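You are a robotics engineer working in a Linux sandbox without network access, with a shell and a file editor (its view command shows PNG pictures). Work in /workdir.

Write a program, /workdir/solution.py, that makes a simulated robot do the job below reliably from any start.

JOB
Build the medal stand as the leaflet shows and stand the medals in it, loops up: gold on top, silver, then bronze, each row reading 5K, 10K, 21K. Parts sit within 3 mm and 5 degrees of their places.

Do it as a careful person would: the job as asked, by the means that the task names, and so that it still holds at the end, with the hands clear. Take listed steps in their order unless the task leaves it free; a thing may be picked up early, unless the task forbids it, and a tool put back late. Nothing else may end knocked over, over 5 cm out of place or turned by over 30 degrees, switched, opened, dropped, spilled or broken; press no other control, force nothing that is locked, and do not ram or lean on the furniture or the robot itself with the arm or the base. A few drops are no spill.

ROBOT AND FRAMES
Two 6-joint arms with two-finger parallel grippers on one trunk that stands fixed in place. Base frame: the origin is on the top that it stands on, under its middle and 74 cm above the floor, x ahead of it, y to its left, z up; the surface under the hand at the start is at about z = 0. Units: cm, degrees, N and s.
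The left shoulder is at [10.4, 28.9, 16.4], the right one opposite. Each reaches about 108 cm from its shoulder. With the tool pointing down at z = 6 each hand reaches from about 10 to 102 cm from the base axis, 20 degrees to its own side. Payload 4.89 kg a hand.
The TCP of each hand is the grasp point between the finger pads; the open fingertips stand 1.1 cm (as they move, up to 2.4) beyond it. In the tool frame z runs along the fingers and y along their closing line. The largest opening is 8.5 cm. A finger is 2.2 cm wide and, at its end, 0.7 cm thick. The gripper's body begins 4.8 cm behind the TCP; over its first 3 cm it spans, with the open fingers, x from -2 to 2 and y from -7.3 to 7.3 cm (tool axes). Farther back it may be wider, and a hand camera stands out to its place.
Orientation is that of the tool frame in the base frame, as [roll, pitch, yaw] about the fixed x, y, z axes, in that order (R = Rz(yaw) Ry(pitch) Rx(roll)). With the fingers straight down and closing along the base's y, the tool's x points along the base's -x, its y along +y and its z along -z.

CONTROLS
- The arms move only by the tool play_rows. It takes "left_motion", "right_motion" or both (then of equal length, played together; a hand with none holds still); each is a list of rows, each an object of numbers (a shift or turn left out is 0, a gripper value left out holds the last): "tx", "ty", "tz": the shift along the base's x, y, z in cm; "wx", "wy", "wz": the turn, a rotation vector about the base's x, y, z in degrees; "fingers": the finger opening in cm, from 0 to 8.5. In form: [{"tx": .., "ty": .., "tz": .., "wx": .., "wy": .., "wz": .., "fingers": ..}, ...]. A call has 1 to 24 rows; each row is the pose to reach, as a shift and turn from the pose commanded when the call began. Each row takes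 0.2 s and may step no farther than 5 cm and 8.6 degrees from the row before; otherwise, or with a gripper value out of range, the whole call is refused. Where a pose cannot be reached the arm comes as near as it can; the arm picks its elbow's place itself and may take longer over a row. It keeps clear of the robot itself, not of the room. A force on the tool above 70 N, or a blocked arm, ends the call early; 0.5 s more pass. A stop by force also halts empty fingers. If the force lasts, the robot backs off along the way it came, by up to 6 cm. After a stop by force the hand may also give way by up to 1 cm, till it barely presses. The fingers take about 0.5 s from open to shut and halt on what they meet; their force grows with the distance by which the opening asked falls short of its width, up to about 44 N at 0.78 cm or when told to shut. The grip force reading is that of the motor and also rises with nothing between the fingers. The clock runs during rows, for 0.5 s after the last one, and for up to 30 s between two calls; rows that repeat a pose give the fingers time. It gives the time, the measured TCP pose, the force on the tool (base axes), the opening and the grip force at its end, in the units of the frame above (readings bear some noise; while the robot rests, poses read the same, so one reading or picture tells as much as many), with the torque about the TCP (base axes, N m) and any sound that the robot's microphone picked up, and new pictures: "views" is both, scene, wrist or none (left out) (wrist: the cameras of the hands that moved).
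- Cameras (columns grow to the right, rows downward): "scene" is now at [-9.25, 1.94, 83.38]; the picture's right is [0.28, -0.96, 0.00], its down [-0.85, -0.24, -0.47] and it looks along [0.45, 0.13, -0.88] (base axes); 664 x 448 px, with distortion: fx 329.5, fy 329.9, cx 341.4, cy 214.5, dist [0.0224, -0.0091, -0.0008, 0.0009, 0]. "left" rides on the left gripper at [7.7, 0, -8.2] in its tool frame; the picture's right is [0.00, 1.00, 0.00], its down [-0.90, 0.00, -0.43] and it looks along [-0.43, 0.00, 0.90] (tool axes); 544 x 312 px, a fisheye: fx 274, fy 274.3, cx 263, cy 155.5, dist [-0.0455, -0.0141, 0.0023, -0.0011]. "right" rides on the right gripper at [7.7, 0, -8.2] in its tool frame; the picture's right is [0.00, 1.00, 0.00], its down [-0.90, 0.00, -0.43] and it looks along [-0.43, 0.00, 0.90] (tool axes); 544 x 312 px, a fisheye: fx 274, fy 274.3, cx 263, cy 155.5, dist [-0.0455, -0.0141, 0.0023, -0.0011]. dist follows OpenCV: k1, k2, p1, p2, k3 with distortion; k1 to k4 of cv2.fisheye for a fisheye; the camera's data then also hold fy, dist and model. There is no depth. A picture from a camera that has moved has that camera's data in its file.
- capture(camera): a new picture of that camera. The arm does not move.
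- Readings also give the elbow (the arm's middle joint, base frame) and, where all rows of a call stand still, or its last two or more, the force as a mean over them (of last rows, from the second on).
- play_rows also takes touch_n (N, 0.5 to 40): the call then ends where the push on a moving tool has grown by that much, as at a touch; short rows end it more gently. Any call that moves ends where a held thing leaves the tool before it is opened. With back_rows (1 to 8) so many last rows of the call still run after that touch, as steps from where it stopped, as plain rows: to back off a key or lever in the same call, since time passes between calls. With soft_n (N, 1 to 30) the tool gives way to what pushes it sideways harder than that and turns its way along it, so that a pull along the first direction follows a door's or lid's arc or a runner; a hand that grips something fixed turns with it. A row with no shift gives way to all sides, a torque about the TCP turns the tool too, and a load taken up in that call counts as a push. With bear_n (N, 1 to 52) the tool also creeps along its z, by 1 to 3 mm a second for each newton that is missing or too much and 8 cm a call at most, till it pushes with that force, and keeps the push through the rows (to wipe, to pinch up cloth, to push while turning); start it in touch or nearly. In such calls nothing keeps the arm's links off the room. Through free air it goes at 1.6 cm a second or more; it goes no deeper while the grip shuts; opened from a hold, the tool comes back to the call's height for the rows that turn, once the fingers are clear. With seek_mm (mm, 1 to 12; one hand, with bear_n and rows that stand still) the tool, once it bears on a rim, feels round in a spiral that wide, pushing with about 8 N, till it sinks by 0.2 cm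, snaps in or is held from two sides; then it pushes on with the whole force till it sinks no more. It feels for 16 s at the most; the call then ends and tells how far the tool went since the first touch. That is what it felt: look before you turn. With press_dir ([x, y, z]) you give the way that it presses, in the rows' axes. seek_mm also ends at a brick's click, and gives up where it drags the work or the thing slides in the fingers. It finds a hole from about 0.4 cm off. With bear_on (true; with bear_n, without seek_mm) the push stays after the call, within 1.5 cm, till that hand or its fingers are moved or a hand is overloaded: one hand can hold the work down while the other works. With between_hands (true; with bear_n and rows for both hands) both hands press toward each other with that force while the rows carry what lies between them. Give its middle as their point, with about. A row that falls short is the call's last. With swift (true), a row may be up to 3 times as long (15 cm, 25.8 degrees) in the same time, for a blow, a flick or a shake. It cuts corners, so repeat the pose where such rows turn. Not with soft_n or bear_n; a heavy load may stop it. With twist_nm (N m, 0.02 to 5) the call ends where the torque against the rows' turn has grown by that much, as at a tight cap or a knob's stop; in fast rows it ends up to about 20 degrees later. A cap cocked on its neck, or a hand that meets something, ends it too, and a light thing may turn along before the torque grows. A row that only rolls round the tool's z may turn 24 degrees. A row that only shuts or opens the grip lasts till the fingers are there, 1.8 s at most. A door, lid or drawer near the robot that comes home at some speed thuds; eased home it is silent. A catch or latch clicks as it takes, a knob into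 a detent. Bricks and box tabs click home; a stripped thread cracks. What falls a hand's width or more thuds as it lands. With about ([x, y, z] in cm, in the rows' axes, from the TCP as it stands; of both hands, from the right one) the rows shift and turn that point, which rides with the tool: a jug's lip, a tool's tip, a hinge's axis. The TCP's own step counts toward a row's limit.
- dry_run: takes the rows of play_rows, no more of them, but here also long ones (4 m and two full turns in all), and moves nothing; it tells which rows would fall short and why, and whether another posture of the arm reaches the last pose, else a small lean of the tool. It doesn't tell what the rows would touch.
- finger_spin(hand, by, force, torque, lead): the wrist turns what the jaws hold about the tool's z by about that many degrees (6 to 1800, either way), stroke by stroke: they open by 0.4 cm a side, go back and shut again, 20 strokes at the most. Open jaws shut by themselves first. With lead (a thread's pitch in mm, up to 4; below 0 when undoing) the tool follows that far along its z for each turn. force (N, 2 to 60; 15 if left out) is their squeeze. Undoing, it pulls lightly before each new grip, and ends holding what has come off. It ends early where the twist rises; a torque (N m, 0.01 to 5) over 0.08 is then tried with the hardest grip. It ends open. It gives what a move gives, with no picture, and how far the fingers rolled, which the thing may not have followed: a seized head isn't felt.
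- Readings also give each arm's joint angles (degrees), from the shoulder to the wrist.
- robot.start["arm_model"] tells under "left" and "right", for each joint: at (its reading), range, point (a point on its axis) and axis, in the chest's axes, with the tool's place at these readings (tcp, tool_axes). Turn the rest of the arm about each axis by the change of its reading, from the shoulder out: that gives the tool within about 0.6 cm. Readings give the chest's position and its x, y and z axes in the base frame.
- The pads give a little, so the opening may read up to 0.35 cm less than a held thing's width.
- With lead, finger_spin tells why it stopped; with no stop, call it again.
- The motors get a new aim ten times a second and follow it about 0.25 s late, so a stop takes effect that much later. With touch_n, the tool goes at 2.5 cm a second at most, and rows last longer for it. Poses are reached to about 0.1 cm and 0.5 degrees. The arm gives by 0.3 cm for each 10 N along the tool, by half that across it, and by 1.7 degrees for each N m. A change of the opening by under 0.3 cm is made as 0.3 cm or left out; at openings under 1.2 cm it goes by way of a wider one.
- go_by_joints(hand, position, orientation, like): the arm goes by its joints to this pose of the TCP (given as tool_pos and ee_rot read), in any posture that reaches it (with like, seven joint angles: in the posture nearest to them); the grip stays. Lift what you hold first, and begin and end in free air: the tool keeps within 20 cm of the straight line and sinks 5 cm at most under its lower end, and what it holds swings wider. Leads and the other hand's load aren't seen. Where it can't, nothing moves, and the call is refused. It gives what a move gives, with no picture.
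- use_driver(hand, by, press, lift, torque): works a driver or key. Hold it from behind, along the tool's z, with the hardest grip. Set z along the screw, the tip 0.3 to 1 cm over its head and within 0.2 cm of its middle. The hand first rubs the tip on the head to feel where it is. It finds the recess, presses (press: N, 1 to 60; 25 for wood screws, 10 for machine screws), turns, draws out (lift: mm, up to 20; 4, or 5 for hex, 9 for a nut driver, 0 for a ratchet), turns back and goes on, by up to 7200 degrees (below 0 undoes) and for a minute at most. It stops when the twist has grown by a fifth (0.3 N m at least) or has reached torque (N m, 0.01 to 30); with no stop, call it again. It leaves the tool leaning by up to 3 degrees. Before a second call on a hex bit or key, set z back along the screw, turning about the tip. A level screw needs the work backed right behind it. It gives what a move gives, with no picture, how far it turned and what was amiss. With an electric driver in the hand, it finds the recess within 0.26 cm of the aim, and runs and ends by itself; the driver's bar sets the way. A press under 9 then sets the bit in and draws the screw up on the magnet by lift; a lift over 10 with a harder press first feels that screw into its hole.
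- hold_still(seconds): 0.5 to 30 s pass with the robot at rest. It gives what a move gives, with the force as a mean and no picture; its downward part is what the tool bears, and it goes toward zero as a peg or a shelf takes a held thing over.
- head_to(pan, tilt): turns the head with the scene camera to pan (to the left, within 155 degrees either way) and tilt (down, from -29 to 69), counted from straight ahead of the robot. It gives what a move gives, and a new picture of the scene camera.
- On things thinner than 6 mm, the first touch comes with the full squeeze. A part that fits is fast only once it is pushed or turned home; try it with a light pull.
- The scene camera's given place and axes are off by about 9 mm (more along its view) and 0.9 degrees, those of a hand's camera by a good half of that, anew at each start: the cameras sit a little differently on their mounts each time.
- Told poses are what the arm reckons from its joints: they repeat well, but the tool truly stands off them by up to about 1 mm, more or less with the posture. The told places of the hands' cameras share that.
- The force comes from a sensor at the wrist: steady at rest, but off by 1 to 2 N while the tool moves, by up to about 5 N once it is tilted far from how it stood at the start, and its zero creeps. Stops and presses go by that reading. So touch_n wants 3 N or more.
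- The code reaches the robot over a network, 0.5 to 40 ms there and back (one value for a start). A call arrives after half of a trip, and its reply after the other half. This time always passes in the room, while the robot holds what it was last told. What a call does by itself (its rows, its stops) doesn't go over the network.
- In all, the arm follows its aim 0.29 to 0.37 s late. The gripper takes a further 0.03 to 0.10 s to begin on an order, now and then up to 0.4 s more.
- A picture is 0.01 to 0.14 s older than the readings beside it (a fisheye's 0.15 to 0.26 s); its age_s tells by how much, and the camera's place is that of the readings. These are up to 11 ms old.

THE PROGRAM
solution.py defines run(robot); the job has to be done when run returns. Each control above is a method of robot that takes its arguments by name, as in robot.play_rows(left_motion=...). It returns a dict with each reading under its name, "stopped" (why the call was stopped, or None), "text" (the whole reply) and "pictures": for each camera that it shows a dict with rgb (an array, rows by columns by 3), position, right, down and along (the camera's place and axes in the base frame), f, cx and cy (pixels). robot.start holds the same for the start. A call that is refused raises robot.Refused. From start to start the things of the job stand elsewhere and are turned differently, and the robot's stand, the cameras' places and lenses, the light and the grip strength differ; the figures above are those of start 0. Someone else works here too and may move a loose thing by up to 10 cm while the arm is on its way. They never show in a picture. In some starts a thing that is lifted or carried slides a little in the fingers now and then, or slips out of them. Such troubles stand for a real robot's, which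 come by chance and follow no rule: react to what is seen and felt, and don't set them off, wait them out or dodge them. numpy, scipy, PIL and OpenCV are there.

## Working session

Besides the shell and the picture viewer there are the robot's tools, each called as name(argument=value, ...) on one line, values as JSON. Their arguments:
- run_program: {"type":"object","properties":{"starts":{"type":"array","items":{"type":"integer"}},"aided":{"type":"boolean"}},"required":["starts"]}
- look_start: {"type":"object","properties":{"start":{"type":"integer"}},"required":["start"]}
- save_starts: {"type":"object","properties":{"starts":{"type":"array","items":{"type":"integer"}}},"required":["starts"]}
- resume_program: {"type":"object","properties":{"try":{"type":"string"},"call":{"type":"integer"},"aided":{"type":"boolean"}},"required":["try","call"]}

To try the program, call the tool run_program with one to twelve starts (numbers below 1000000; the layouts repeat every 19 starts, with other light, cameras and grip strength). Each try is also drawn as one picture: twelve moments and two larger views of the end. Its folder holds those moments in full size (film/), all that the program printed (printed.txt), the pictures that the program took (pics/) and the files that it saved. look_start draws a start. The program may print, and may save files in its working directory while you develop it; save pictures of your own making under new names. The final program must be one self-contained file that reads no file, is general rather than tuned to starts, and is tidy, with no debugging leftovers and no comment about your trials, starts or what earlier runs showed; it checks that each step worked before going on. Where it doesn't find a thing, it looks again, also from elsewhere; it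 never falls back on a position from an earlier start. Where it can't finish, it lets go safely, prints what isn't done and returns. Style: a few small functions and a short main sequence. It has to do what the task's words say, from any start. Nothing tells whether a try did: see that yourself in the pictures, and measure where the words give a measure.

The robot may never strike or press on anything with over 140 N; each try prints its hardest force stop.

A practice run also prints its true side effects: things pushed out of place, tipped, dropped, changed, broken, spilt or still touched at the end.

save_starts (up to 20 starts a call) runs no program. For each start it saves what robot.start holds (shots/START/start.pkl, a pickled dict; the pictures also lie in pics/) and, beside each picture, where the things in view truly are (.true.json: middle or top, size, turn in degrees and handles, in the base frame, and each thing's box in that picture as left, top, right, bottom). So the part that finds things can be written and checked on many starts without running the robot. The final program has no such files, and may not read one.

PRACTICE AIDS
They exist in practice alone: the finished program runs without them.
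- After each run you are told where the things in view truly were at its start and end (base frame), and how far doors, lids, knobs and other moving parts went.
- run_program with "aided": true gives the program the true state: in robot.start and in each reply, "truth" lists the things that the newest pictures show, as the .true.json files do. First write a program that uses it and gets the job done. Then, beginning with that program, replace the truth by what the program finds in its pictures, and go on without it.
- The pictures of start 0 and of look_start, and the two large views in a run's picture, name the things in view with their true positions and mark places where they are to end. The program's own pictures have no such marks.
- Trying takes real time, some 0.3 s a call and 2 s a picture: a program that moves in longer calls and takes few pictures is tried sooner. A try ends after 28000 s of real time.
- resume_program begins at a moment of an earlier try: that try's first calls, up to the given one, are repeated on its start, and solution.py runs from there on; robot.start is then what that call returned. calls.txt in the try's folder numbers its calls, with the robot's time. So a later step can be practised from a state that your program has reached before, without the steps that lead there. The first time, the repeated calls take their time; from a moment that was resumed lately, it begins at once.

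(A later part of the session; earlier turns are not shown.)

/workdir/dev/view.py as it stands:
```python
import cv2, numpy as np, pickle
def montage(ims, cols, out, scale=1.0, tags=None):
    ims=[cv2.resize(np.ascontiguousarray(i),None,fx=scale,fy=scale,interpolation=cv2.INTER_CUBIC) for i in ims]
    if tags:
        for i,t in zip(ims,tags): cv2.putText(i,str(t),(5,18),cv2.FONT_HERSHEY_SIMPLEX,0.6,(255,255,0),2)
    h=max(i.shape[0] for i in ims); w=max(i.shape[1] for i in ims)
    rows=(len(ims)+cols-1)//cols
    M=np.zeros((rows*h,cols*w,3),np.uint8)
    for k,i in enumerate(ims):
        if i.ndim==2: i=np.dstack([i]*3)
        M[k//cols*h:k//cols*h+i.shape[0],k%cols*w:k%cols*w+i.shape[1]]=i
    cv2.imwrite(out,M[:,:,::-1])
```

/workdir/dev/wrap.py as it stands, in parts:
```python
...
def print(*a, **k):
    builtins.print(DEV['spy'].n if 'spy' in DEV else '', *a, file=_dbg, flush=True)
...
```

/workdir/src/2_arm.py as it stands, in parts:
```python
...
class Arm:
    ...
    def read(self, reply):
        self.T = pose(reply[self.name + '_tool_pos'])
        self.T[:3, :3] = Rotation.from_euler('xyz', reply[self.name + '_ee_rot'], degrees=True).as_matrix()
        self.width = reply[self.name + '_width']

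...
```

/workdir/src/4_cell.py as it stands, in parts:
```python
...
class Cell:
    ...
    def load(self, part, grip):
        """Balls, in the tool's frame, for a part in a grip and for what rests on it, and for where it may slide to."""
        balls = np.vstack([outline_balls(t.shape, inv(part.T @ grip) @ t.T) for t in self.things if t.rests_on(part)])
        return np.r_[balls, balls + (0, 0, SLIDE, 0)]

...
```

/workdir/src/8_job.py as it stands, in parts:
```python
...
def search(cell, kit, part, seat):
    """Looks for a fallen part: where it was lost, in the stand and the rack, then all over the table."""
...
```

run_program(starts=[10,11,12,13,14,16], aided=true)

```text
start 10: the program ran to its end; ended at 930 s after 490 calls; force stops 0; side effects: none; picture: runs/017_start10/film.png
truly, at the start (base frame, cm): medal stand base middle [28.9, 10.3, 1.0], turned 17.0 degrees; stepped side middle [37.9, 36.8, 6.1], turned -92.0 degrees; stepped side middle [37.7, 31.8, 6.1], turned -92.0 degrees; slotted rail middle [39.7, 42.9, 1.4], turned 1.0 degrees; slotted rail middle [36.4, 49.0, 1.4], turned 3.0 degrees; slotted rail middle [28.6, 57.7, 1.4], turned 0.0 degrees; title plate middle [21.8, -22.1, 2.3], turned -68.0 degrees; round bronze medal middle [31.0, -18.3, 3.5], turned -68.0 degrees; six sided bronze medal middle [38.1, -22.4, 3.4], turned -68.0 degrees; square bronze medal middle [24.0, -14.3, 3.3], turned -68.0 degrees; round silver medal middle [33.3, -10.5, 3.5], turned -68.0 degrees; six sided silver medal middle [28.8, -26.1, 3.4], turned -68.0 degrees; square silver medal middle [28.6, -12.4, 3.3], turned -68.0 degrees; round gold medal middle [26.4, -20.2, 3.5], turned -68.0 degrees; six sided gold medal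 middle [33.4, -24.3, 3.4], turned -68.0 degrees; square gold medal middle [35.7, -16.4, 3.3], turned -68.0 degrees
truly, at the end (base frame, cm): medal stand base middle [28.8, 10.5, 1.0], turned 18.0 degrees; stepped side middle [38.8, 15.3, 6.1], turned 18.0 degrees; stepped side middle [17.9, 8.6, 6.1], turned 18.0 degrees; slotted rail middle [26.8, 16.7, 11.1], turned 18.0 degrees; slotted rail middle [29.9, 7.2, 5.1], turned -162.0 degrees; slotted rail middle [28.4, 11.9, 8.1], turned 18.0 degrees; title plate middle [31.5, 2.4, 2.7], turned 17.0 degrees; round bronze medal middle [23.7, 5.2, 7.9], turned 17.0 degrees; six sided bronze medal middle [29.7, 7.1, 7.8], turned 17.0 degrees; square bronze medal middle [35.9, 9.1, 7.7], turned 17.0 degrees; round silver medal middle [22.3, 10.0, 10.9], turned 17.0 degrees; six sided silver medal middle [28.3, 11.9, 10.8], turned 17.0 degrees; square silver medal middle [34.4, 13.8, 10.7], turned 18.0 degrees; round gold medal middle [20.7, 14.7, 13.9], turned 17.0 degrees; six sided gold medal middle [26.8, 16.7, 13.8], turned 17.0 degrees; square gold medal middle [33.0, 18.6, 13.7], turned 17.0 degrees

start 11: the program ran to its end; ended at 891 s after 474 calls; force stops 0; side effects: none; picture: runs/017_start11/film.png
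truly, at the start (base frame, cm): medal stand base middle [35.8, 8.0, 1.0], turned -92.0 degrees; stepped side middle [44.4, 33.7, 6.1], turned -97.0 degrees; stepped side middle [43.8, 28.7, 6.1], turned -97.0 degrees; slotted rail middle [44.2, 42.1, 1.4], turned 171.0 degrees; slotted rail middle [44.0, 51.7, 1.4], turned -12.0 degrees; slotted rail middle [30.9, 63.7, 1.4], turned -169.0 degrees; title plate middle [15.7, -19.0, 2.3], turned -90.0 degrees; round bronze medal middle [25.7, -18.9, 3.5], turned -90.0 degrees; six sided bronze medal middle [30.7, -25.3, 3.4], turned -90.0 degrees; square bronze medal middle [20.6, -12.6, 3.3], turned -90.0 degrees; round silver medal middle [30.6, -12.5, 3.5], turned -90.0 degrees; six sided silver medal middle [20.7, -25.4, 3.4], turned -90.0 degrees; square silver medal middle [25.6, -12.5, 3.3], turned -90.0 degrees; round gold medal middle [20.7, -19.0, 3.5], turned -90.0 degrees; six sided gold medal middle [25.7, -25.3, 3.4], turned -90.0 degrees; square gold medal middle [30.7, -18.9, 3.3], turned -90.0 degrees
truly, at the end (base frame, cm): medal stand base middle [35.9, 8.0, 1.0], turned -92.0 degrees; stepped side middle [37.7, 18.9, 6.1], turned -92.0 degrees; stepped side middle [37.0, -3.1, 6.1], turned -92.0 degrees; slotted rail middle [42.3, 7.8, 11.1], turned -92.0 degrees; slotted rail middle [37.3, 8.0, 8.1], turned 88.0 degrees; slotted rail middle [32.3, 8.0, 5.1], turned -92.0 degrees; title plate middle [27.3, 8.2, 2.7], turned -91.0 degrees; round bronze medal middle [32.5, 14.5, 7.9], turned -91.0 degrees; six sided bronze medal middle [32.3, 8.0, 7.8], turned -91.0 degrees; square bronze medal middle [32.1, 1.6, 7.7], turned -92.0 degrees; round silver medal middle [37.5, 14.3, 10.9], turned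 -92.0 degrees; six sided silver medal middle [37.3, 7.9, 10.8], turned -92.0 degrees; square silver medal middle [37.1, 1.5, 10.7], turned -92.0 degrees; round gold medal middle [42.5, 14.2, 13.9], turned -92.0 degrees; six sided gold medal middle [42.3, 7.8, 13.8], turned -92.0 degrees; square gold medal middle [42.1, 1.4, 13.7], turned -92.0 degrees

start 12: the program ran to its end; ended at 948 s after 500 calls; force stops 0; side effects: none; picture: runs/017_start12/film.png
truly, at the start (base frame, cm): medal stand base middle [32.7, 10.3, 1.0], turned -92.0 degrees; stepped side middle [31.5, 35.1, 6.1], turned -96.0 degrees; stepped side middle [31.0, 30.2, 6.1], turned -96.0 degrees; slotted rail middle [33.3, 43.0, 1.4], turned -5.0 degrees; slotted rail middle [28.4, 49.6, 1.4], turned 0.0 degrees; slotted rail middle [20.3, 57.6, 1.4], turned 175.0 degrees; title plate middle [18.5, -22.1, 2.3], turned -79.0 degrees; round bronze medal middle [28.4, -20.2, 3.5], turned -79.0 degrees; six sided bronze medal middle [34.5, -25.5, 3.4], turned -79.0 degrees; square bronze medal middle [22.2, -14.9, 3.3], turned -79.0 degrees; round silver medal middle [32.0, -12.9, 3.5], turned -79.0 degrees; six sided silver medal middle [24.7, -27.4, 3.4], turned -79.0 degrees; square silver medal middle [27.1, -13.9, 3.3], turned -79.0 degrees; round gold medal middle [23.5, -21.2, 3.5], turned -79.0 degrees; six sided gold medal middle [29.6, -26.5, 3.4], turned -79.0 degrees; square gold medal middle [33.3, -19.2, 3.3], turned -79.0 degrees
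truly, at the end (base frame, cm): medal stand base middle [32.8, 10.3, 1.0], turned -92.0 degrees; stepped side middle [34.8, 21.3, 6.1], turned -92.0 degrees; stepped side middle [33.9, -0.7, 6.1], turned -92.0 degrees; slotted rail middle [34.3, 10.3, 8.1], turned 88.0 degrees; slotted rail middle [29.3, 10.5, 5.1], turned -92.0 degrees; slotted rail middle [39.3, 10.1, 11.1], turned -92.0 degrees; title plate middle [24.3, 10.6, 2.7], turned -92.0 degrees; round bronze medal middle [29.5, 16.9, 7.9], turned -92.0 degrees; six sided bronze medal middle [29.3, 10.5, 7.8], turned -92.0 degrees; square bronze medal middle [29.0, 4.0, 7.7], turned -92.0 degrees; round silver medal middle [34.5, 16.7, 10.9], turned -92.0 degrees; six sided silver medal middle [34.3, 10.3, 10.8], turned -92.0 degrees; square silver medal middle [34.0, 3.8, 10.7], turned -92.0 degrees; round gold medal middle [39.7, 16.4, 13.9], turned 88.0 degrees; six sided gold medal middle [39.3, 10.1, 13.8], turned -92.0 degrees; square gold medal middle [39.0, 3.7, 13.7], turned -92.0 degrees

start 13: the program ran to its end; ended at 886 s after 461 calls; force stops 0; side effects: none; picture: runs/017_start13/film.png
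truly, at the start (base frame, cm): medal stand base middle [34.5, 12.0, 1.0], turned 6.0 degrees; stepped side middle [34.2, 34.1, 6.1], turned -88.0 degrees; stepped side middle [34.4, 29.1, 6.1], turned -88.0 degrees; slotted rail middle [47.0, 40.9, 1.4], turned -3.0 degrees; slotted rail middle [37.1, 46.3, 1.4], turned 3.0 degrees; slotted rail middle [27.6, 60.6, 1.4], turned -173.0 degrees; title plate middle [30.9, -22.1, 2.3], turned -60.0 degrees; round bronze medal middle [39.6, -17.1, 3.5], turned -60.0 degrees; six sided bronze medal middle [47.1, -20.1, 3.4], turned -60.0 degrees; square bronze medal middle [32.0, -14.1, 3.3], turned -60.0 degrees; round silver medal middle [40.7, -9.0, 3.5], turned -60.0 degrees; six sided silver medal middle [38.5, -25.1, 3.4], turned -60.0 degrees; square silver medal middle [36.4, -11.5, 3.3], turned -60.0 degrees; round gold medal middle [35.3, -19.6, 3.5], turned -60.0 degrees; six sided gold medal middle [42.8, -22.6, 3.4], turned -60.0 degrees; square gold medal middle [43.9, -14.6, 3.3], turned -60.0 degrees
truly, at the end (base frame, cm): medal stand base middle [34.5, 12.2, 1.0], turned 6.0 degrees; stepped side middle [45.3, 14.9, 6.1], turned 6.0 degrees; stepped side middle [23.4, 12.5, 6.1], turned 6.0 degrees; slotted rail middle [34.9, 8.7, 5.1], turned -174.0 degrees; slotted rail middle [34.4, 13.6, 8.1], turned 6.0 degrees; slotted rail middle [33.8, 18.6, 11.1], turned -174.0 degrees; title plate middle [35.4, 3.7, 2.7], turned 7.0 degrees; round bronze medal middle [28.5, 8.0, 7.9], turned 6.0 degrees; six sided bronze medal middle [34.9, 8.7, 7.8], turned 6.0 degrees; square bronze medal middle [41.3, 9.4, 7.7], turned 6.0 degrees; round silver medal middle [28.0, 12.9, 10.9], turned 6.0 degrees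; six sided silver medal middle [34.4, 13.6, 10.8], turned 6.0 degrees; square silver medal middle [40.8, 14.3, 10.7], turned 6.0 degrees; round gold medal middle [27.4, 17.8, 13.9], turned 6.0 degrees; six sided gold medal middle [33.7, 18.6, 13.8], turned 6.0 degrees; square gold medal middle [40.2, 19.3, 13.7], turned 6.0 degrees

start 14: the program ran to its end; ended at 871 s after 466 calls; force stops 0; side effects: none; picture: runs/017_start14/film.png
truly, at the start (base frame, cm): medal stand base middle [29.2, 13.9, 1.0], turned -1.0 degrees; stepped side middle [28.6, 36.8, 6.1], turned -89.0 degrees; stepped side middle [28.7, 31.8, 6.1], turned -89.0 degrees; slotted rail middle [36.0, 43.4, 1.4], turned 1.0 degrees; slotted rail middle [33.6, 48.7, 1.4], turned -2.0 degrees; slotted rail middle [34.2, 66.7, 1.4], turned -171.0 degrees; title plate middle [12.5, -14.5, 2.3], turned -108.0 degrees; round bronze medal middle [22.0, -17.6, 3.5], turned -108.0 degrees; six sided bronze medal middle [24.9, -25.2, 3.4], turned -108.0 degrees; square bronze medal middle [19.2, -9.9, 3.3], turned -108.0 degrees; round silver medal middle [28.8, -13.0, 3.5], turned -108.0 degrees; six sided silver medal middle [15.3, -22.1, 3.4], turned -108.0 degrees; square silver medal middle [24.0, -11.5, 3.3], turned -108.0 degrees; round gold medal middle [17.3, -16.0, 3.5], turned -108.0 degrees; six sided gold medal middle [20.1, -23.7, 3.4], turned -108.0 degrees; square gold medal middle [26.8, -19.1, 3.3], turned -108.0 degrees
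truly, at the end (base frame, cm): medal stand base middle [29.2, 14.0, 1.0], turned -1.0 degrees; stepped side middle [40.2, 15.3, 6.1], turned -1.0 degrees; stepped side middle [18.2, 15.7, 6.1], turned -1.0 degrees; slotted rail middle [29.3, 20.5, 11.1], turned -1.0 degrees; slotted rail middle [29.2, 15.5, 8.1], turned 179.0 degrees; slotted rail middle [29.2, 10.5, 5.1], turned 179.0 degrees; title plate middle [29.0, 5.5, 2.7], turned -1.0 degrees; round bronze medal middle [22.6, 10.6, 7.9], turned -1.0 degrees; six sided bronze medal middle [29.1, 10.6, 7.8], turned -1.0 degrees; square bronze medal middle [35.5, 10.5, 7.7], turned -1.0 degrees; round silver medal middle [22.8, 15.6, 10.9], turned -1.0 degrees; six sided silver medal middle [29.1, 15.4, 10.8], turned -1.0 degrees; square silver medal middle [35.5, 15.3, 10.7], turned -1.0 degrees; round gold medal middle [22.8, 20.6, 13.9], turned -1.0 degrees; six sided gold medal middle [29.3, 20.4, 13.8], turned -1.0 degrees; square gold medal middle [35.7, 20.3, 13.7], turned -1.0 degrees

start 16: the program ran to its end; ended at 1038 s after 519 calls; force stops 0; side effects: none; picture: runs/017_start16/film.png
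truly, at the start (base frame, cm): medal stand base middle [34.2, -1.3, 1.0], turned 171.0 degrees; stepped side middle [39.0, 22.2, 6.1], turned -85.0 degrees; stepped side middle [39.5, 17.2, 6.1], turned -85.0 degrees; slotted rail middle [31.1, 29.1, 1.4], turned 1.0 degrees; slotted rail middle [36.5, 33.3, 1.4], turned 0.0 degrees; slotted rail middle [41.7, 49.3, 1.4], turned 133.0 degrees; title plate middle [23.9, -28.9, 2.3], turned -118.0 degrees; round bronze medal middle [32.8, -33.6, 3.5], turned -118.0 degrees; six sided bronze medal middle [34.2, -41.6, 3.4], turned -118.0 degrees; square bronze medal middle [31.3, -25.6, 3.3], turned -118.0 degrees; round silver medal middle [40.2, -30.3, 3.5], turned -118.0 degrees; six sided silver medal middle [25.4, -36.9, 3.4], turned -118.0 degrees; square silver medal middle [35.7, -27.9, 3.3], turned -118.0 degrees; round gold medal middle [28.3, -31.3, 3.5], turned -118.0 degrees; six sided gold medal middle [29.8, -39.3, 3.4], turned -118.0 degrees; square gold medal middle [37.2, -35.9, 3.3], turned -118.0 degrees
truly, at the end (base frame, cm): medal stand base middle [34.1, -1.4, 1.0], turned 171.0 degrees; stepped side middle [44.8, -4.6, 6.1], turned 171.0 degrees; stepped side middle [23.1, -1.2, 6.1], turned 171.0 degrees; slotted rail middle [34.7, 2.0, 5.1], turned 171.0 degrees; slotted rail middle [33.2, -7.9, 11.1], turned 171.0 degrees; slotted rail middle [33.9, -2.9, 8.1], turned 171.0 degrees; title plate middle [35.5, 7.0, 2.7], turned 171.0 degrees; round bronze medal middle [41.1, 0.9, 7.9], turned 171.0 degrees; six sided bronze medal middle [34.6, 2.1, 7.8], turned 171.0 degrees; square bronze medal middle [28.3, 3.1, 7.7], turned 171.0 degrees; round silver medal middle [40.4, -4.0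, 10.9], turned 171.0 degrees; six sided silver medal middle [33.9, -2.9, 10.8], turned 171.0 degrees; square silver medal middle [27.5, -1.9, 10.7], turned 171.0 degrees; round gold medal middle [39.4, -8.9, 13.9], turned 171.0 degrees; six sided gold medal middle [33.2, -7.8, 13.8], turned 171.0 degrees; square gold medal middle [26.8, -6.9, 13.7], turned 171.0 degrees
```

```bash
cd /workdir && python3 dev/sm.py 017 130
```

```text
== 017_start10 lllllllllllllllll
124 title plate left [ 0. -0. 0.] 0.4 0
137 slid 0.0
141 insert {(0, 0): 0.97, (-0.12, 0.0): 0.96, (0.12, 0.0): 0.03}
151 rail left [ 0. -0. 0.] 2.6 0
153 take 1.71 3.4
161 locate rail 0.95 [43.7 52.9]
188 rail left [ 0. -0. 0.] 2.6 0
193 MOVE base [1.1 1.4]
198 look base 0.13 [-0.01 -0.27 -0.06]
205 locate base 0.77 [28.8 10.4]
221 rail left [ 0. -0. 0.] 2.6 0
235 slid 0.02
237 insert {(0, 0): 0.55, (-0.12, 0.0): 0.04}
247 gold 5K medal left [ 0. -0. 0.] 0.4 0
263 MOVE medal rack [2.9 6.5]
268 gold 10K medal left [ 0. -0. 0.] 0.4 0
269 look medal rack 0.11 [ 0.18 -0.49 -0.09]
275 locate medal rack 0.81 [ 28.7 -19.4]
279 gold 10K medal left [ 0. -0. 0.] 0.4 0
293 slid 0.04
295 insert {(0, 0): 1.33, (-0.12, 0.0): 0.02}
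346 silver 10K medal left [ 0. -0. 0.] 0.4 0
351 MOVE base [1.6 0.6]
356 look base 0.21 [ 0.07 0.1 -0.01]
363 locate base 0.35 [29.4 8.7]
370 locate base 0.87 [28.9 10.4]
405 bronze 5K medal left [ 0. -0. 0.] 0.4 0
410 MOVE base [6.5 0. ]
414 look base 0.18 [ 0.01 0.18 -0.05]
421 locate base 0.79 [28.9 10.4]
436 bronze 10K medal left [ 0. -0. 0.] 0.4 0
441 MOVE base [2.6 4.6]
445 look base 0.16 [-0. 0.06 -0.01]
453 locate base 0.83 [28.9 10.4]
== 017_start11 lllllllllllllllllll
69 MOVE side rack [ 2.4 -0.5]
73 side left [ 0. -0. 0.] 1.2 0
74 look side rack 0.26 [ 0.54 0.06 -0.05]
80 locate side rack 0.86 [44.1 31.2]
109 side left [ 0. -0. 0.] 1.2 0
128 MOVE medal rack [ 2.3 -8.5]
132 title plate left [ 0. -0. 0.] 0.4 0
133 look medal rack 0.09 [ 0.01 -0.06 -0.01]
139 locate medal rack 0.82 [ 23.1 -18.9]
165 rail left [ 0. -0. 0.] 2.6 0
167 take 1.61 3.4
175 locate rail 0.88 [25.1 58.9]
202 rail left [ 0. -0. 0.] 2.6 0
220 MOVE rail [2.8 2.3]
226 rail left [ 0. -0. 0.] 2.6 0
227 look rail 0.05 [ 1.25 -0.27 -0.06]
235 locate rail 0.91 [44.1 42.1]
343 silver 10K medal left [ 0. -0. 0.] 0.4 0
348 MOVE base [ 4.9 -3.8]
359 locate base 0.9 [35.8 8. ]
419 bronze 10K medal left [ 0. -0. 0.] 0.4 0
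424 MOVE base [3.8 1. ]
428 look base 0.26 [ 0. -0.23 -0. ]
435 locate base 0.83 [35.8 8. ]Traceback (most recent call last):
  File "/workdir/dev/sm.py", line 10, in <module>
    if k=='locate' and float(re.search(r'(\d\.\d+) \[',l)[1])>0.6 and int(w[0])<80: continue
                             ~~~~~~~~~~~~~~~~~~~~~~~~~~~~^^^
TypeError: 'NoneType' object is not subscriptable
```

View /workdir/runs/017_start12/film.png

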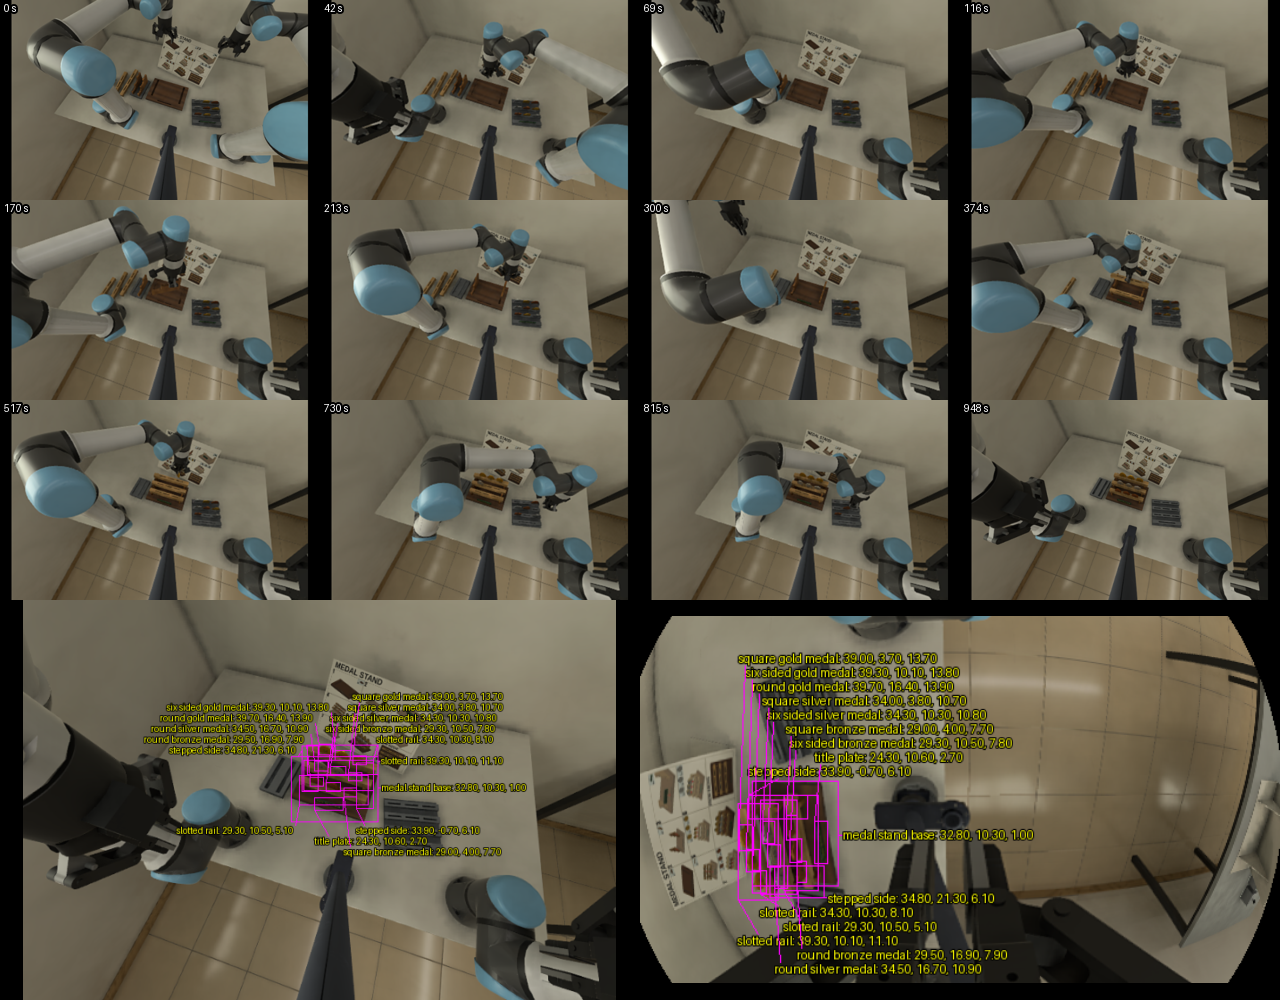

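```bash
cd /workdir && sed -i 's/\\d\\.\\d+) \\\[/[\\d.]+) \\[/g' dev/sm.py && python3 dev/sm.py 017_start12,017_start13,017_start14,017_start16 130; sed -n 1,60p runs/017_start10/dbg.txt | cut -c1-150; cat dev/ev.py dev/show.py; cat runs/017_start10/printed.txt
```

```text
== 017_start12 lllllllllllllllll
74 side left [ 0. -0. 0.] 1.2 0
79 MOVE base [-1.4 -1.2]
83 look base 0.47 [0.36 1.31 0.02]
91 locate base 0.92 [32.7 10.3]
108 side left [ 0. -0. 0.] 1.2 0
127 check side False 0.61 [-0.26 0.16 0.31] [-1.5 1.9 0.2]
134 title plate left [ 0. -0. 0.] 0.4 0
151 MOVE rail [3.9 1. ]
157 rail left [ 0. -0. 180.] 2.6 0
158 look rail 0.12 [-0.09 -0.09 -0.08]
165 locate rail 0.93 [28.4 49.6]
215 rail left [-37. 0. 176.] 2.6 0
220 MOVE base [-5.6 1.4]
226 look base 0.13 [-0.14 -0.16 -0.04]
233 locate base 0 [27.2 11.7]
241 locate base 0.81 [32.8 10.3]
252 MOVE medal rack [-2.6 0.9]
257 gold 5K medal left [ 0. -0. 0.] 0.4 0
258 look medal rack 0.35 [ 0.03 0.2 -0.11]
261 take -0.0 0.0
269 locate medal rack 0.89 [ 25.9 -20.7]
295 gold 10K medal left [ 0. -0. 0.] 0.4 0
300 MOVE base [ 1.6 -1.2]
309 slid -0.84
325 insert {(0, 0): 1.56, (-0.12, 0.0): 1.54, (0.12, 0.0): 1.55, (0.0, -0.12): 1.55, (0.0, 0.12): 1.54, (-0.12, -0.12): 1.52, (0.1
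328 seek [-0.08 -0.42 1.53]
335 locate base 0.85 [32.8 10.3]
== 017_start13 lllllllllllllllll
97 side left [ 0. -0. 0.] 1.2 0
102 MOVE base [-3.6 -5.8]
107 look base 0.07 [-0.37 -0.2 -0.03]
114 locate base 0.86 [34.6 12.1]
133 title plate left [ 0. -0. 0.] 0.4 0
138 MOVE base [-1.9 0.7]
142 look base 0.0 [ 0. -0.06 -0.04]
150 locate base 0.95 [34.5 12.1]
232 gold 5K medal left [ 0. -0. 0.] 0.4 0
248 MOVE medal rack [-8.3 -2.3]
252 gold 10K medal left [ 0. -0. 0.] 0.4 0
253 look medal rack 0.19 [-0.02 -0.1 -0.05]
259 locate medal rack 0.89 [ 37.4 -18.3]
347 silver 21K medal left [ 0. -0. 0.] 0.4 0
364 MOVE medal rack [ 5.9 -7.3]
368 bronze 5K medal left [ 0. -0. 0.] 0.4 0
369 look medal rack 0.15 [ 0.06 0.08 -0.06]
376 locate medal rack 0.93 [ 37.4 -18.3]
401 bronze 10K medal left [ 0. -0. 0.] 0.4 0
406 MOVE base [ 3.5 -2.3]
410 look base 0.23 [ 0.11 -0.06 -0.08]
418 locate base 0.86 [34.6 12.2]
426 slid 1.06
== 017_start14 lllllllllllllllllll
70 MOVE side rack [ 6. -3.1]
74 side left [ 0. -0. 0.] 1.2 0
75 look side rack 0.1 [-0.45 -0.05 -0.04]
81 locate side rack 0.84 [28.6 34.2]
154 rail left [ 0. -0. 0.] 2.6 0
159 MOVE base [ 8.4 -5.1]
164 look base 0.0 [-0.02 -0.04 -0.01]
172 locate base 0.75 [29.1 13.9]
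188 rail left [ 0. -0. 0.] 2.6 0
205 MOVE rail [-1.8 3.5]
210 rail left [ 0. -0. 0.] 2.6 0
211 look rail 0.0 [ 0.32 -0.51 -0.07]
217 locate rail 0.89 [35.9 43.3]
242 gold 5K medal left [ 0. -0. 0.] 0.4 0
255 slid -0.02
257 insert {(0, 0): 1.25, (-0.12, 0.0): -0.03}
355 silver 21K medal left [ 0. -0. 0.] 0.4 0
372 MOVE medal rack [8.7 2.2]
377 bronze 5K medal left [ 0. -0. 0.] 0.4 0
378 look medal rack 0.13 [ 0.01 -0.16 -0.06]
384 locate medal rack 0.91 [ 19.5 -16.9]
410 bronze 10K medal left [ 0. -0. 0.] 0.4 0
427 MOVE medal rack [ 3.6 -1.2]
432 bronze 21K medal left [ 0. -0. 0.] 0.4 0
433 look medal rack 0.18 [-0.33 0.02 -0.06]
439 locate medal rack 0.96 [ 19.5 -16.9]
== 017_start16 lllllllllllllllrr
101 side left [ 0. -0. 0.] 1.2 0
120 MOVE medal rack [-2.8 -1.7]
124 title plate left [ 0. -0. 0.] 0.4 0
125 look medal rack 0.22 [ 0.05 -0.06 -0.05]
131 locate medal rack 0.84 [ 30.5 -32.4]
136 title plate left [ 0. -0. 0.] 0.4 0
150 slid -0.0
152 insert {(0, 0): 0.95, (-0.12, 0.0): 0.03}
163 rail left [ 0. -0. 0.] 2.6 0
168 MOVE base [-1.5 -4. ]
173 look base 0.0 [-0.54 -2.52 -0.08]
181 locate base 0.28 [35.3 -1.5]
187 locate base 0.54 [34.1 -1.4]
206 rail left [ 0. -0. 0.] 2.6 0
224 MOVE rail [-3.5 -1.3]
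229 rail left [ 0. -0. 0.] 2.6 0
230 look rail 0.14 [ 0.06 0.14 -0.02]
236 locate rail 0.91 [36.5 33.4]
327 silver 5K medal left [ 0. -0. 0.] 0.4 0
340 slid -0.05
342 insert {(0, 0): 1.17, (-0.12, 0.0): -0.07}
352 silver 10K medal left [ 0. -0. 0.] 0.4 0
357 MOVE base [-6. -2.4]
362 look base 0.08 [-0.22 0.09 -0.1 ]
370 locate base 0.85 [34.1 -1.4]
458 bronze 21K medal right [ 0. -0. 0.] 0.4 0
463 MOVE base [-2.2 2.2]
469 look base 0.35 [-0.01 -0.06 -0.05]
473 slid -0.03
489 insert {(0, 0): 1.47, (-0.12, 0.0): 1.47, (0.12, 0.0): 1.47, (0.0, -0.12): 1.46, (0.0, 0.12): 1.49, (-0.12, -0.12): 1.47, (0.1
492 seek [-0.6 0.11 1.46]
500 locate base 0.83 [34.1 -1.4]
31 base 7 0.99
61 base 7 0.98
61  locate side rack 0.85 [37.8 34.2]
61  locate medal rack 0.74 [ 28.7 -19.3]
61  locate rail 0.88 [36.4 48.9]
61  locate rail 0.85 [28.7 57.6]
61  locate rail 0.92 [39.8 42.8]
69 medals 2 [4 0 8 1 6 5 7 2 3] [0.84 0.87 0.76 0.85 0.75 0.85 0.86 0.85 0.92] True
74 side left [  0.  -0. 180.] 1.2 0
75   look side rack 0.68 [0.1  0.05 0.02]
78  take -0.02 1.21
84   look base 0.93 [0.04 0.08 0.07]
86  insert {(0, 0): 0.03}
89  hook True 0.21 0.03 -0.01 [ 0.2 -0.1  0.2]
95   look base 0.88 [-0.01  0.13 -0.03]
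95   check side True 0.85 [ 0.07  0.05 -0.03] [-0.4  0.4 -0. ]
99 side left [ 0. -0.  0.] 1.2 0
100   look side rack 0.54 [-0.05 -0.02 -0.03]
103  take -0.03 1.21
109   look base 0.95 [-0.09 -0.08 -0.02]
111  insert {(0, 0): 0.07}
114  hook True 0.01 0.02 -0.04 [ 0.2  0.1 -0. ]
119   look base 0.94 [0.06 0.02 0.03]
119   check side True 0.77 [-0.07  0.05  0.09] [-0.5  0.6  0.1]
124 title plate left [ 0. -0.  0.] 0.4 0
125   look medal rack 0.6 [-0.04  0.07  0.16]
128  take 0.03 0.41
133   look base 0.67 [-0.11  0.04  0.03]
137  slid 0.0
141  insert {(0, 0): 0.97, (-0.12, 0.0): 0.96, (0.12, 0.0): 0.03}
146   look base 0.91 [ 0.03  0.05 -0.04]
146   check title plate True 0.88 [0.09 0.04 0.03] [-0.9  0.3  0. ]
151 rail left [ 0. -0.  0.] 2.6 0
152   look rail 0.62 [0.02 0.1  0.02]
153  take 1.71 3.4
161  locate rail 0.95 [43.7 52.9]
166 rail left [  0.  -0. 180.] 2.6 180
167   look rail 0.76 [0.03 0.07 0.04]
170  take 0.02 2.6
176   look base 0.77 [-0.06 -0.07  0.01]
178  insert {(0, 0): 0.01}
183   look base 0.87 [0.04 0.01 0.01]
183   check rail True 0.91 [-0.06 -0.02  0.01] [ 0.5 -0.1 -0. ]
188 rail left [ 0. -0.  0.] 2.6 0
189   look rail 0.69 [-0.04  0.12  0.07]
192  take 0.02 2.6
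193 MOVE base [1.1 1.4]
198   look base 0.13 [-0.01 -0.27 -0.06]
205  locate base 0.77 [28.8 10.4]
209   look base 0.83 [-0.01  0.05  0.01]
211  insert {(0, 0): -0.03}
216   look base 0.94 [0.03 0.   0.04]
216   check rail True 0.9 [-0.03 -0.02  0.13] [0.5 0.2 0.1]
221 rail left [ 0. -0.  0.] 2.6 0
222   look rail 0.78 [ 0.03  0.1  -0.01]
225  take -0.02 2.6
231   look base 0.78 [-0.03 -0.02 -0.06]
235  slid 0.02
237  insert {(0, 0): 0.55, (-0.12, 0.0): 0.04}
242   look base 0.93 [ 0.06 -0.01 -0.01]
import pickle,sys
L=pickle.load(open(sys.argv[1]+'/log.pkl','rb'))
a,b=int(sys.argv[2]),int(sys.argv[3])
keep=sys.argv[4].split(',') if len(sys.argv)>4 else ['stopped','tool_pos','ee_rot','force','width','joint','Stopped','short']
for n,name,kw,text in L['events']:
    if a<=n<=b:
        arm='left' if 'left_motion' in kw else 'right' if 'right_motion' in kw else ''
        kw={k:({kk:round(vv,2) for kk,vv in v[0].items()},v[1]) if 'motion' in k else v for k,v in kw.items()}
        print(n,name,kw)
        if name!='capture':
            other='right' if arm=='left' else 'left'
            print('    ',' | '.join(l for l in text.split('\n') if not l.startswith((other,'chest','head')) and 'elbow' not in l))
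import sys,pickle
sys.path.insert(0,'dev')
from view import montage
L=pickle.load(open(sys.argv[1]+'/log.pkl','rb'))
idx=eval(sys.argv[2]) if len(sys.argv)>2 else range(len(L['shots']))
S=[L['shots'][i] for i in idx]
montage([s['pic']['rgb'] for s in S],int(sys.argv[3]) if len(sys.argv)>3 else 3,'pics/m.png',float(sys.argv[4]) if len(sys.argv)>4 else 1,[f"{i} {s['arm']} {s['by']}" for i,s in zip(idx,S)])
```

```bash
cd /workdir && python3 dev/ev.py runs/017_start10 150 158 | cut -c1-520; grep -n "take 1.6" -B3 -A6 runs/017_start11/dbg.txt; python3 - <<'E'
import pickle
L=pickle.load(open('/workdir/runs/017_start10/log.pkl','rb'))
print([(i,s['n'],s['by']) for i,s in enumerate(L['shots']) if 145<s['n']<170])
L=pickle.load(open('/workdir/runs/017_start11/log.pkl','rb'))
print([(i,s['n'],s['by']) for i,s in enumerate(L['shots']) if 160<s['n']<185])
E
```

```text
150 play_rows {'left_motion': ({'tx': 0.02, 'ty': 0.01, 'tz': -4.72, 'wx': -0.61, 'wy': 0.18, 'wz': 0.3}, 6), 'touch_n': 8}
     clock: 296.8 | left_tool_pos: [36.4, 48.92, 10.43] | left_ee_rot: [180.0, 0.0, -177.6] | left_force: [0.3, 0.7, 0.2] | left_mean force: [0.27, 0.55, 0.03] | left_torque: [-0.09, 0.03, 0.02] | left_width: 3.4 | left_grip_force: 0.0 | left_joint angles: [-38.3, -20.0, 0.0, 143.5, 123.5, 90.0, -35.9] | left joints allow a turn about the tool's z of: [140.0, -210.0]
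152 capture {'camera': 'left'}
153 play_rows {'left_motion': ({'tx': 0.04, 'ty': 0.1, 'tz': -5.49, 'wx': -0.0, 'wy': -0.01, 'wz': 0.53}, 6), 'touch_n': 6}
     clock: 300.1 | left_tool_pos: [36.44, 48.96, 5.15] | left_ee_rot: [180.0, -0.1, -176.6] | left_force: [0.1, 0.5, 0.6] | left_torque: [-0.06, 0.01, 0.03] | left_width: 3.4 | left_grip_force: 0.0 | left_joint angles: [-38.3, -11.5, 0.0, 148.5, 136.9, 90.0, -34.9] | left joints allow a turn about the tool's z of: [140.0, -210.0] | stopped in row 6 (left hand): the force on the tool changed by as much as was asked; the commanded pose now lies on the row's line, as far along as the tool got
154 play_rows {'left_motion': ({'tx': 0.0, 'ty': 0.0, 'tz': 0.0, 'wx': 0.0, 'wy': -0.0, 'wz': -0.0, 'fingers': 3.4}, 2)}
     clock: 301.1 | left_tool_pos: [36.44, 48.97, 5.15] | left_ee_rot: [-179.9, -0.1, -176.6] | left_force: [-0.3, 0.4, 1.2] | left_mean force: [-0.34, 0.32, 1.2] | left_torque: [-0.02, 0.01, 0.03] | left_width: 3.4 | left_grip_force: 0.2 | left_joint angles: [-38.3, -11.5, 0.0, 148.5, 136.9, 90.0, -34.9] | left joints allow a turn about the tool's z of: [140.0, -210.0]
155 play_rows {'left_motion': ({'tx': 0.01, 'ty': 0.01, 'tz': 7.0, 'wx': -0.0, 'wy': 0.0, 'wz': 0.0}, 7)}
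     clock: 303.1 | left_tool_pos: [36.47, 49.0, 12.12] | left_ee_rot: [-179.9, -0.1, -176.6] | left_force: [0.1, 0.1, 0.1] | left_mean force: [0.06, -0.08, 0.14] | left_torque: [0.01, 0.0, 0.0] | left_width: 3.4 | left_grip_force: 0.0 | left_joint angles: [-38.3, -21.7, 0.0, 141.6, 119.8, 90.0, -34.9] | left joints allow a turn about the tool's z of: [140.0, -210.0]
157 play_rows {'left_motion': ({'tx': 15.12, 'ty': -4.26, 'tz': 26.98, 'wx': 12.68, 'wy': 17.4, 'wz': -77.58, 'fingers': 1.2}, 19)}
     clock: 307.9 | left_tool_pos: [51.55, 44.74, 39.04] | left_ee_rot: [-179.8, -19.9, 104.9] | left_force: [-1.0, -0.6, 0.0] | left_mean force: [-1.02, -0.69, 0.16] | left_torque: [0.09, -0.12, -0.05] | left_width: 1.21 | left_grip_force: 0.1 | left_joint angles: [-10.0, -4.0, 0.0, 89.0, 83.1, 109.8, -84.7] | left joints allow a turn about the tool's z of: [90.0, -260.0]
158 capture {'camera': 'left'}
39-160   check title plate True 0.79 [0.01 0.01 0.01] [-0.2  0.1  0.2]
40-165 rail left [ 0. -0.  0.] 2.6 0
41-166   look rail 0.75 [ 0.02 -0.17 -0.02]
42:167  take 1.61 3.4
43-175  locate rail 0.88 [25.1 58.9]
44-179 rail left [ 0. 12.  0.] 2.6 180
45-180   look rail 0.75 [ 0.03 -0.01  0.01]
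46-183  take 0.02 2.6
47-190   look base 0.9 [ 0.05 -0.07 -0.01]
48-192  insert {(0, 0): -0.05}
[(24, 146, 'view'), (25, 152, 'take_up'), (26, 158, 'view'), (27, 161, 'view'), (28, 167, 'take_up')]
[(31, 166, 'take_up'), (32, 172, 'view'), (33, 175, 'view'), (34, 180, 'take_up')]
```

```bash
cd /workdir && python3 - <<'E'
import glob,re,collections,numpy as np
D=collections.defaultdict(list)
for run in sorted(glob.glob('runs/01[5-7]*')):
    try: lines=open(run+'/dbg.txt').read().split('\n')
    except: continue
    moved=False; prev=''
    for l in lines:
        if 'MOVE' in l: moved=True
        if 'UNDO' in l: moved=False
        m=re.match(r'\d+\s+look (.*) ([\d.]+) \[(.*)\]',l)
        if m:
            ctx='put' if ' take ' in prev or 'MOVE' in prev and m[1]=='base' else 'pick' if re.search('left|right',prev) else 'check'
            D[(m[1],ctx,moved)].append(float(m[2])); moved=False
        prev=l
for k,v in sorted(D.items()):
    v=np.sort(v); print(k,len(v),v[:10] if not k[2] else v[-8:],np.median(v))
E
```

```text
('base', 'check', False) 251 [0.54 0.6  0.6  0.61 0.63 0.68 0.72 0.72 0.72 0.72] 0.85
('base', 'check', True) 1 [0.8] 0.8
('base', 'put', False) 195 [0.5  0.5  0.54 0.6  0.6  0.61 0.62 0.64 0.65 0.65] 0.82
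('base', 'put', True) 15 [0.16 0.18 0.21 0.23 0.26 0.35 0.36 0.47] 0.16
('medal rack', 'pick', False) 140 [0.51 0.52 0.54 0.54 0.56 0.56 0.56 0.58 0.58 0.58] 0.745
('medal rack', 'pick', True) 8 [0.09 0.11 0.13 0.15 0.18 0.19 0.22 0.35] 0.16499999999999998
('rail', 'pick', False) 51 [0.24 0.62 0.62 0.69 0.69 0.69 0.69 0.72 0.72 0.72] 0.75
('rail', 'pick', True) 4 [0.   0.05 0.12 0.14] 0.08499999999999999
('side rack', 'pick', False) 28 [0.53 0.54 0.57 0.58 0.58 0.59 0.59 0.61 0.61 0.62] 0.675
('side rack', 'pick', True) 2 [0.1  0.26] 0.18
```

```bash
cd /workdir && ls -d runs/*start1[01] runs/*start29 runs/*start30 2>/dev/null; for r in runs/*start1[01]; do echo $r $(grep -c "^[0-9]* rail " $r/dbg.txt 2>/dev/null); done; python3 dev/show.py runs/017_start10 "[25,26,27,28]" 2 1
```

```text
runs/008_start10
runs/008_start11
runs/009_start10
runs/010_start11
runs/017_start10
runs/017_start11
runs/008_start10
runs/008_start11
runs/009_start10
runs/010_start11 3
runs/017_start10 4
runs/017_start11 5
```

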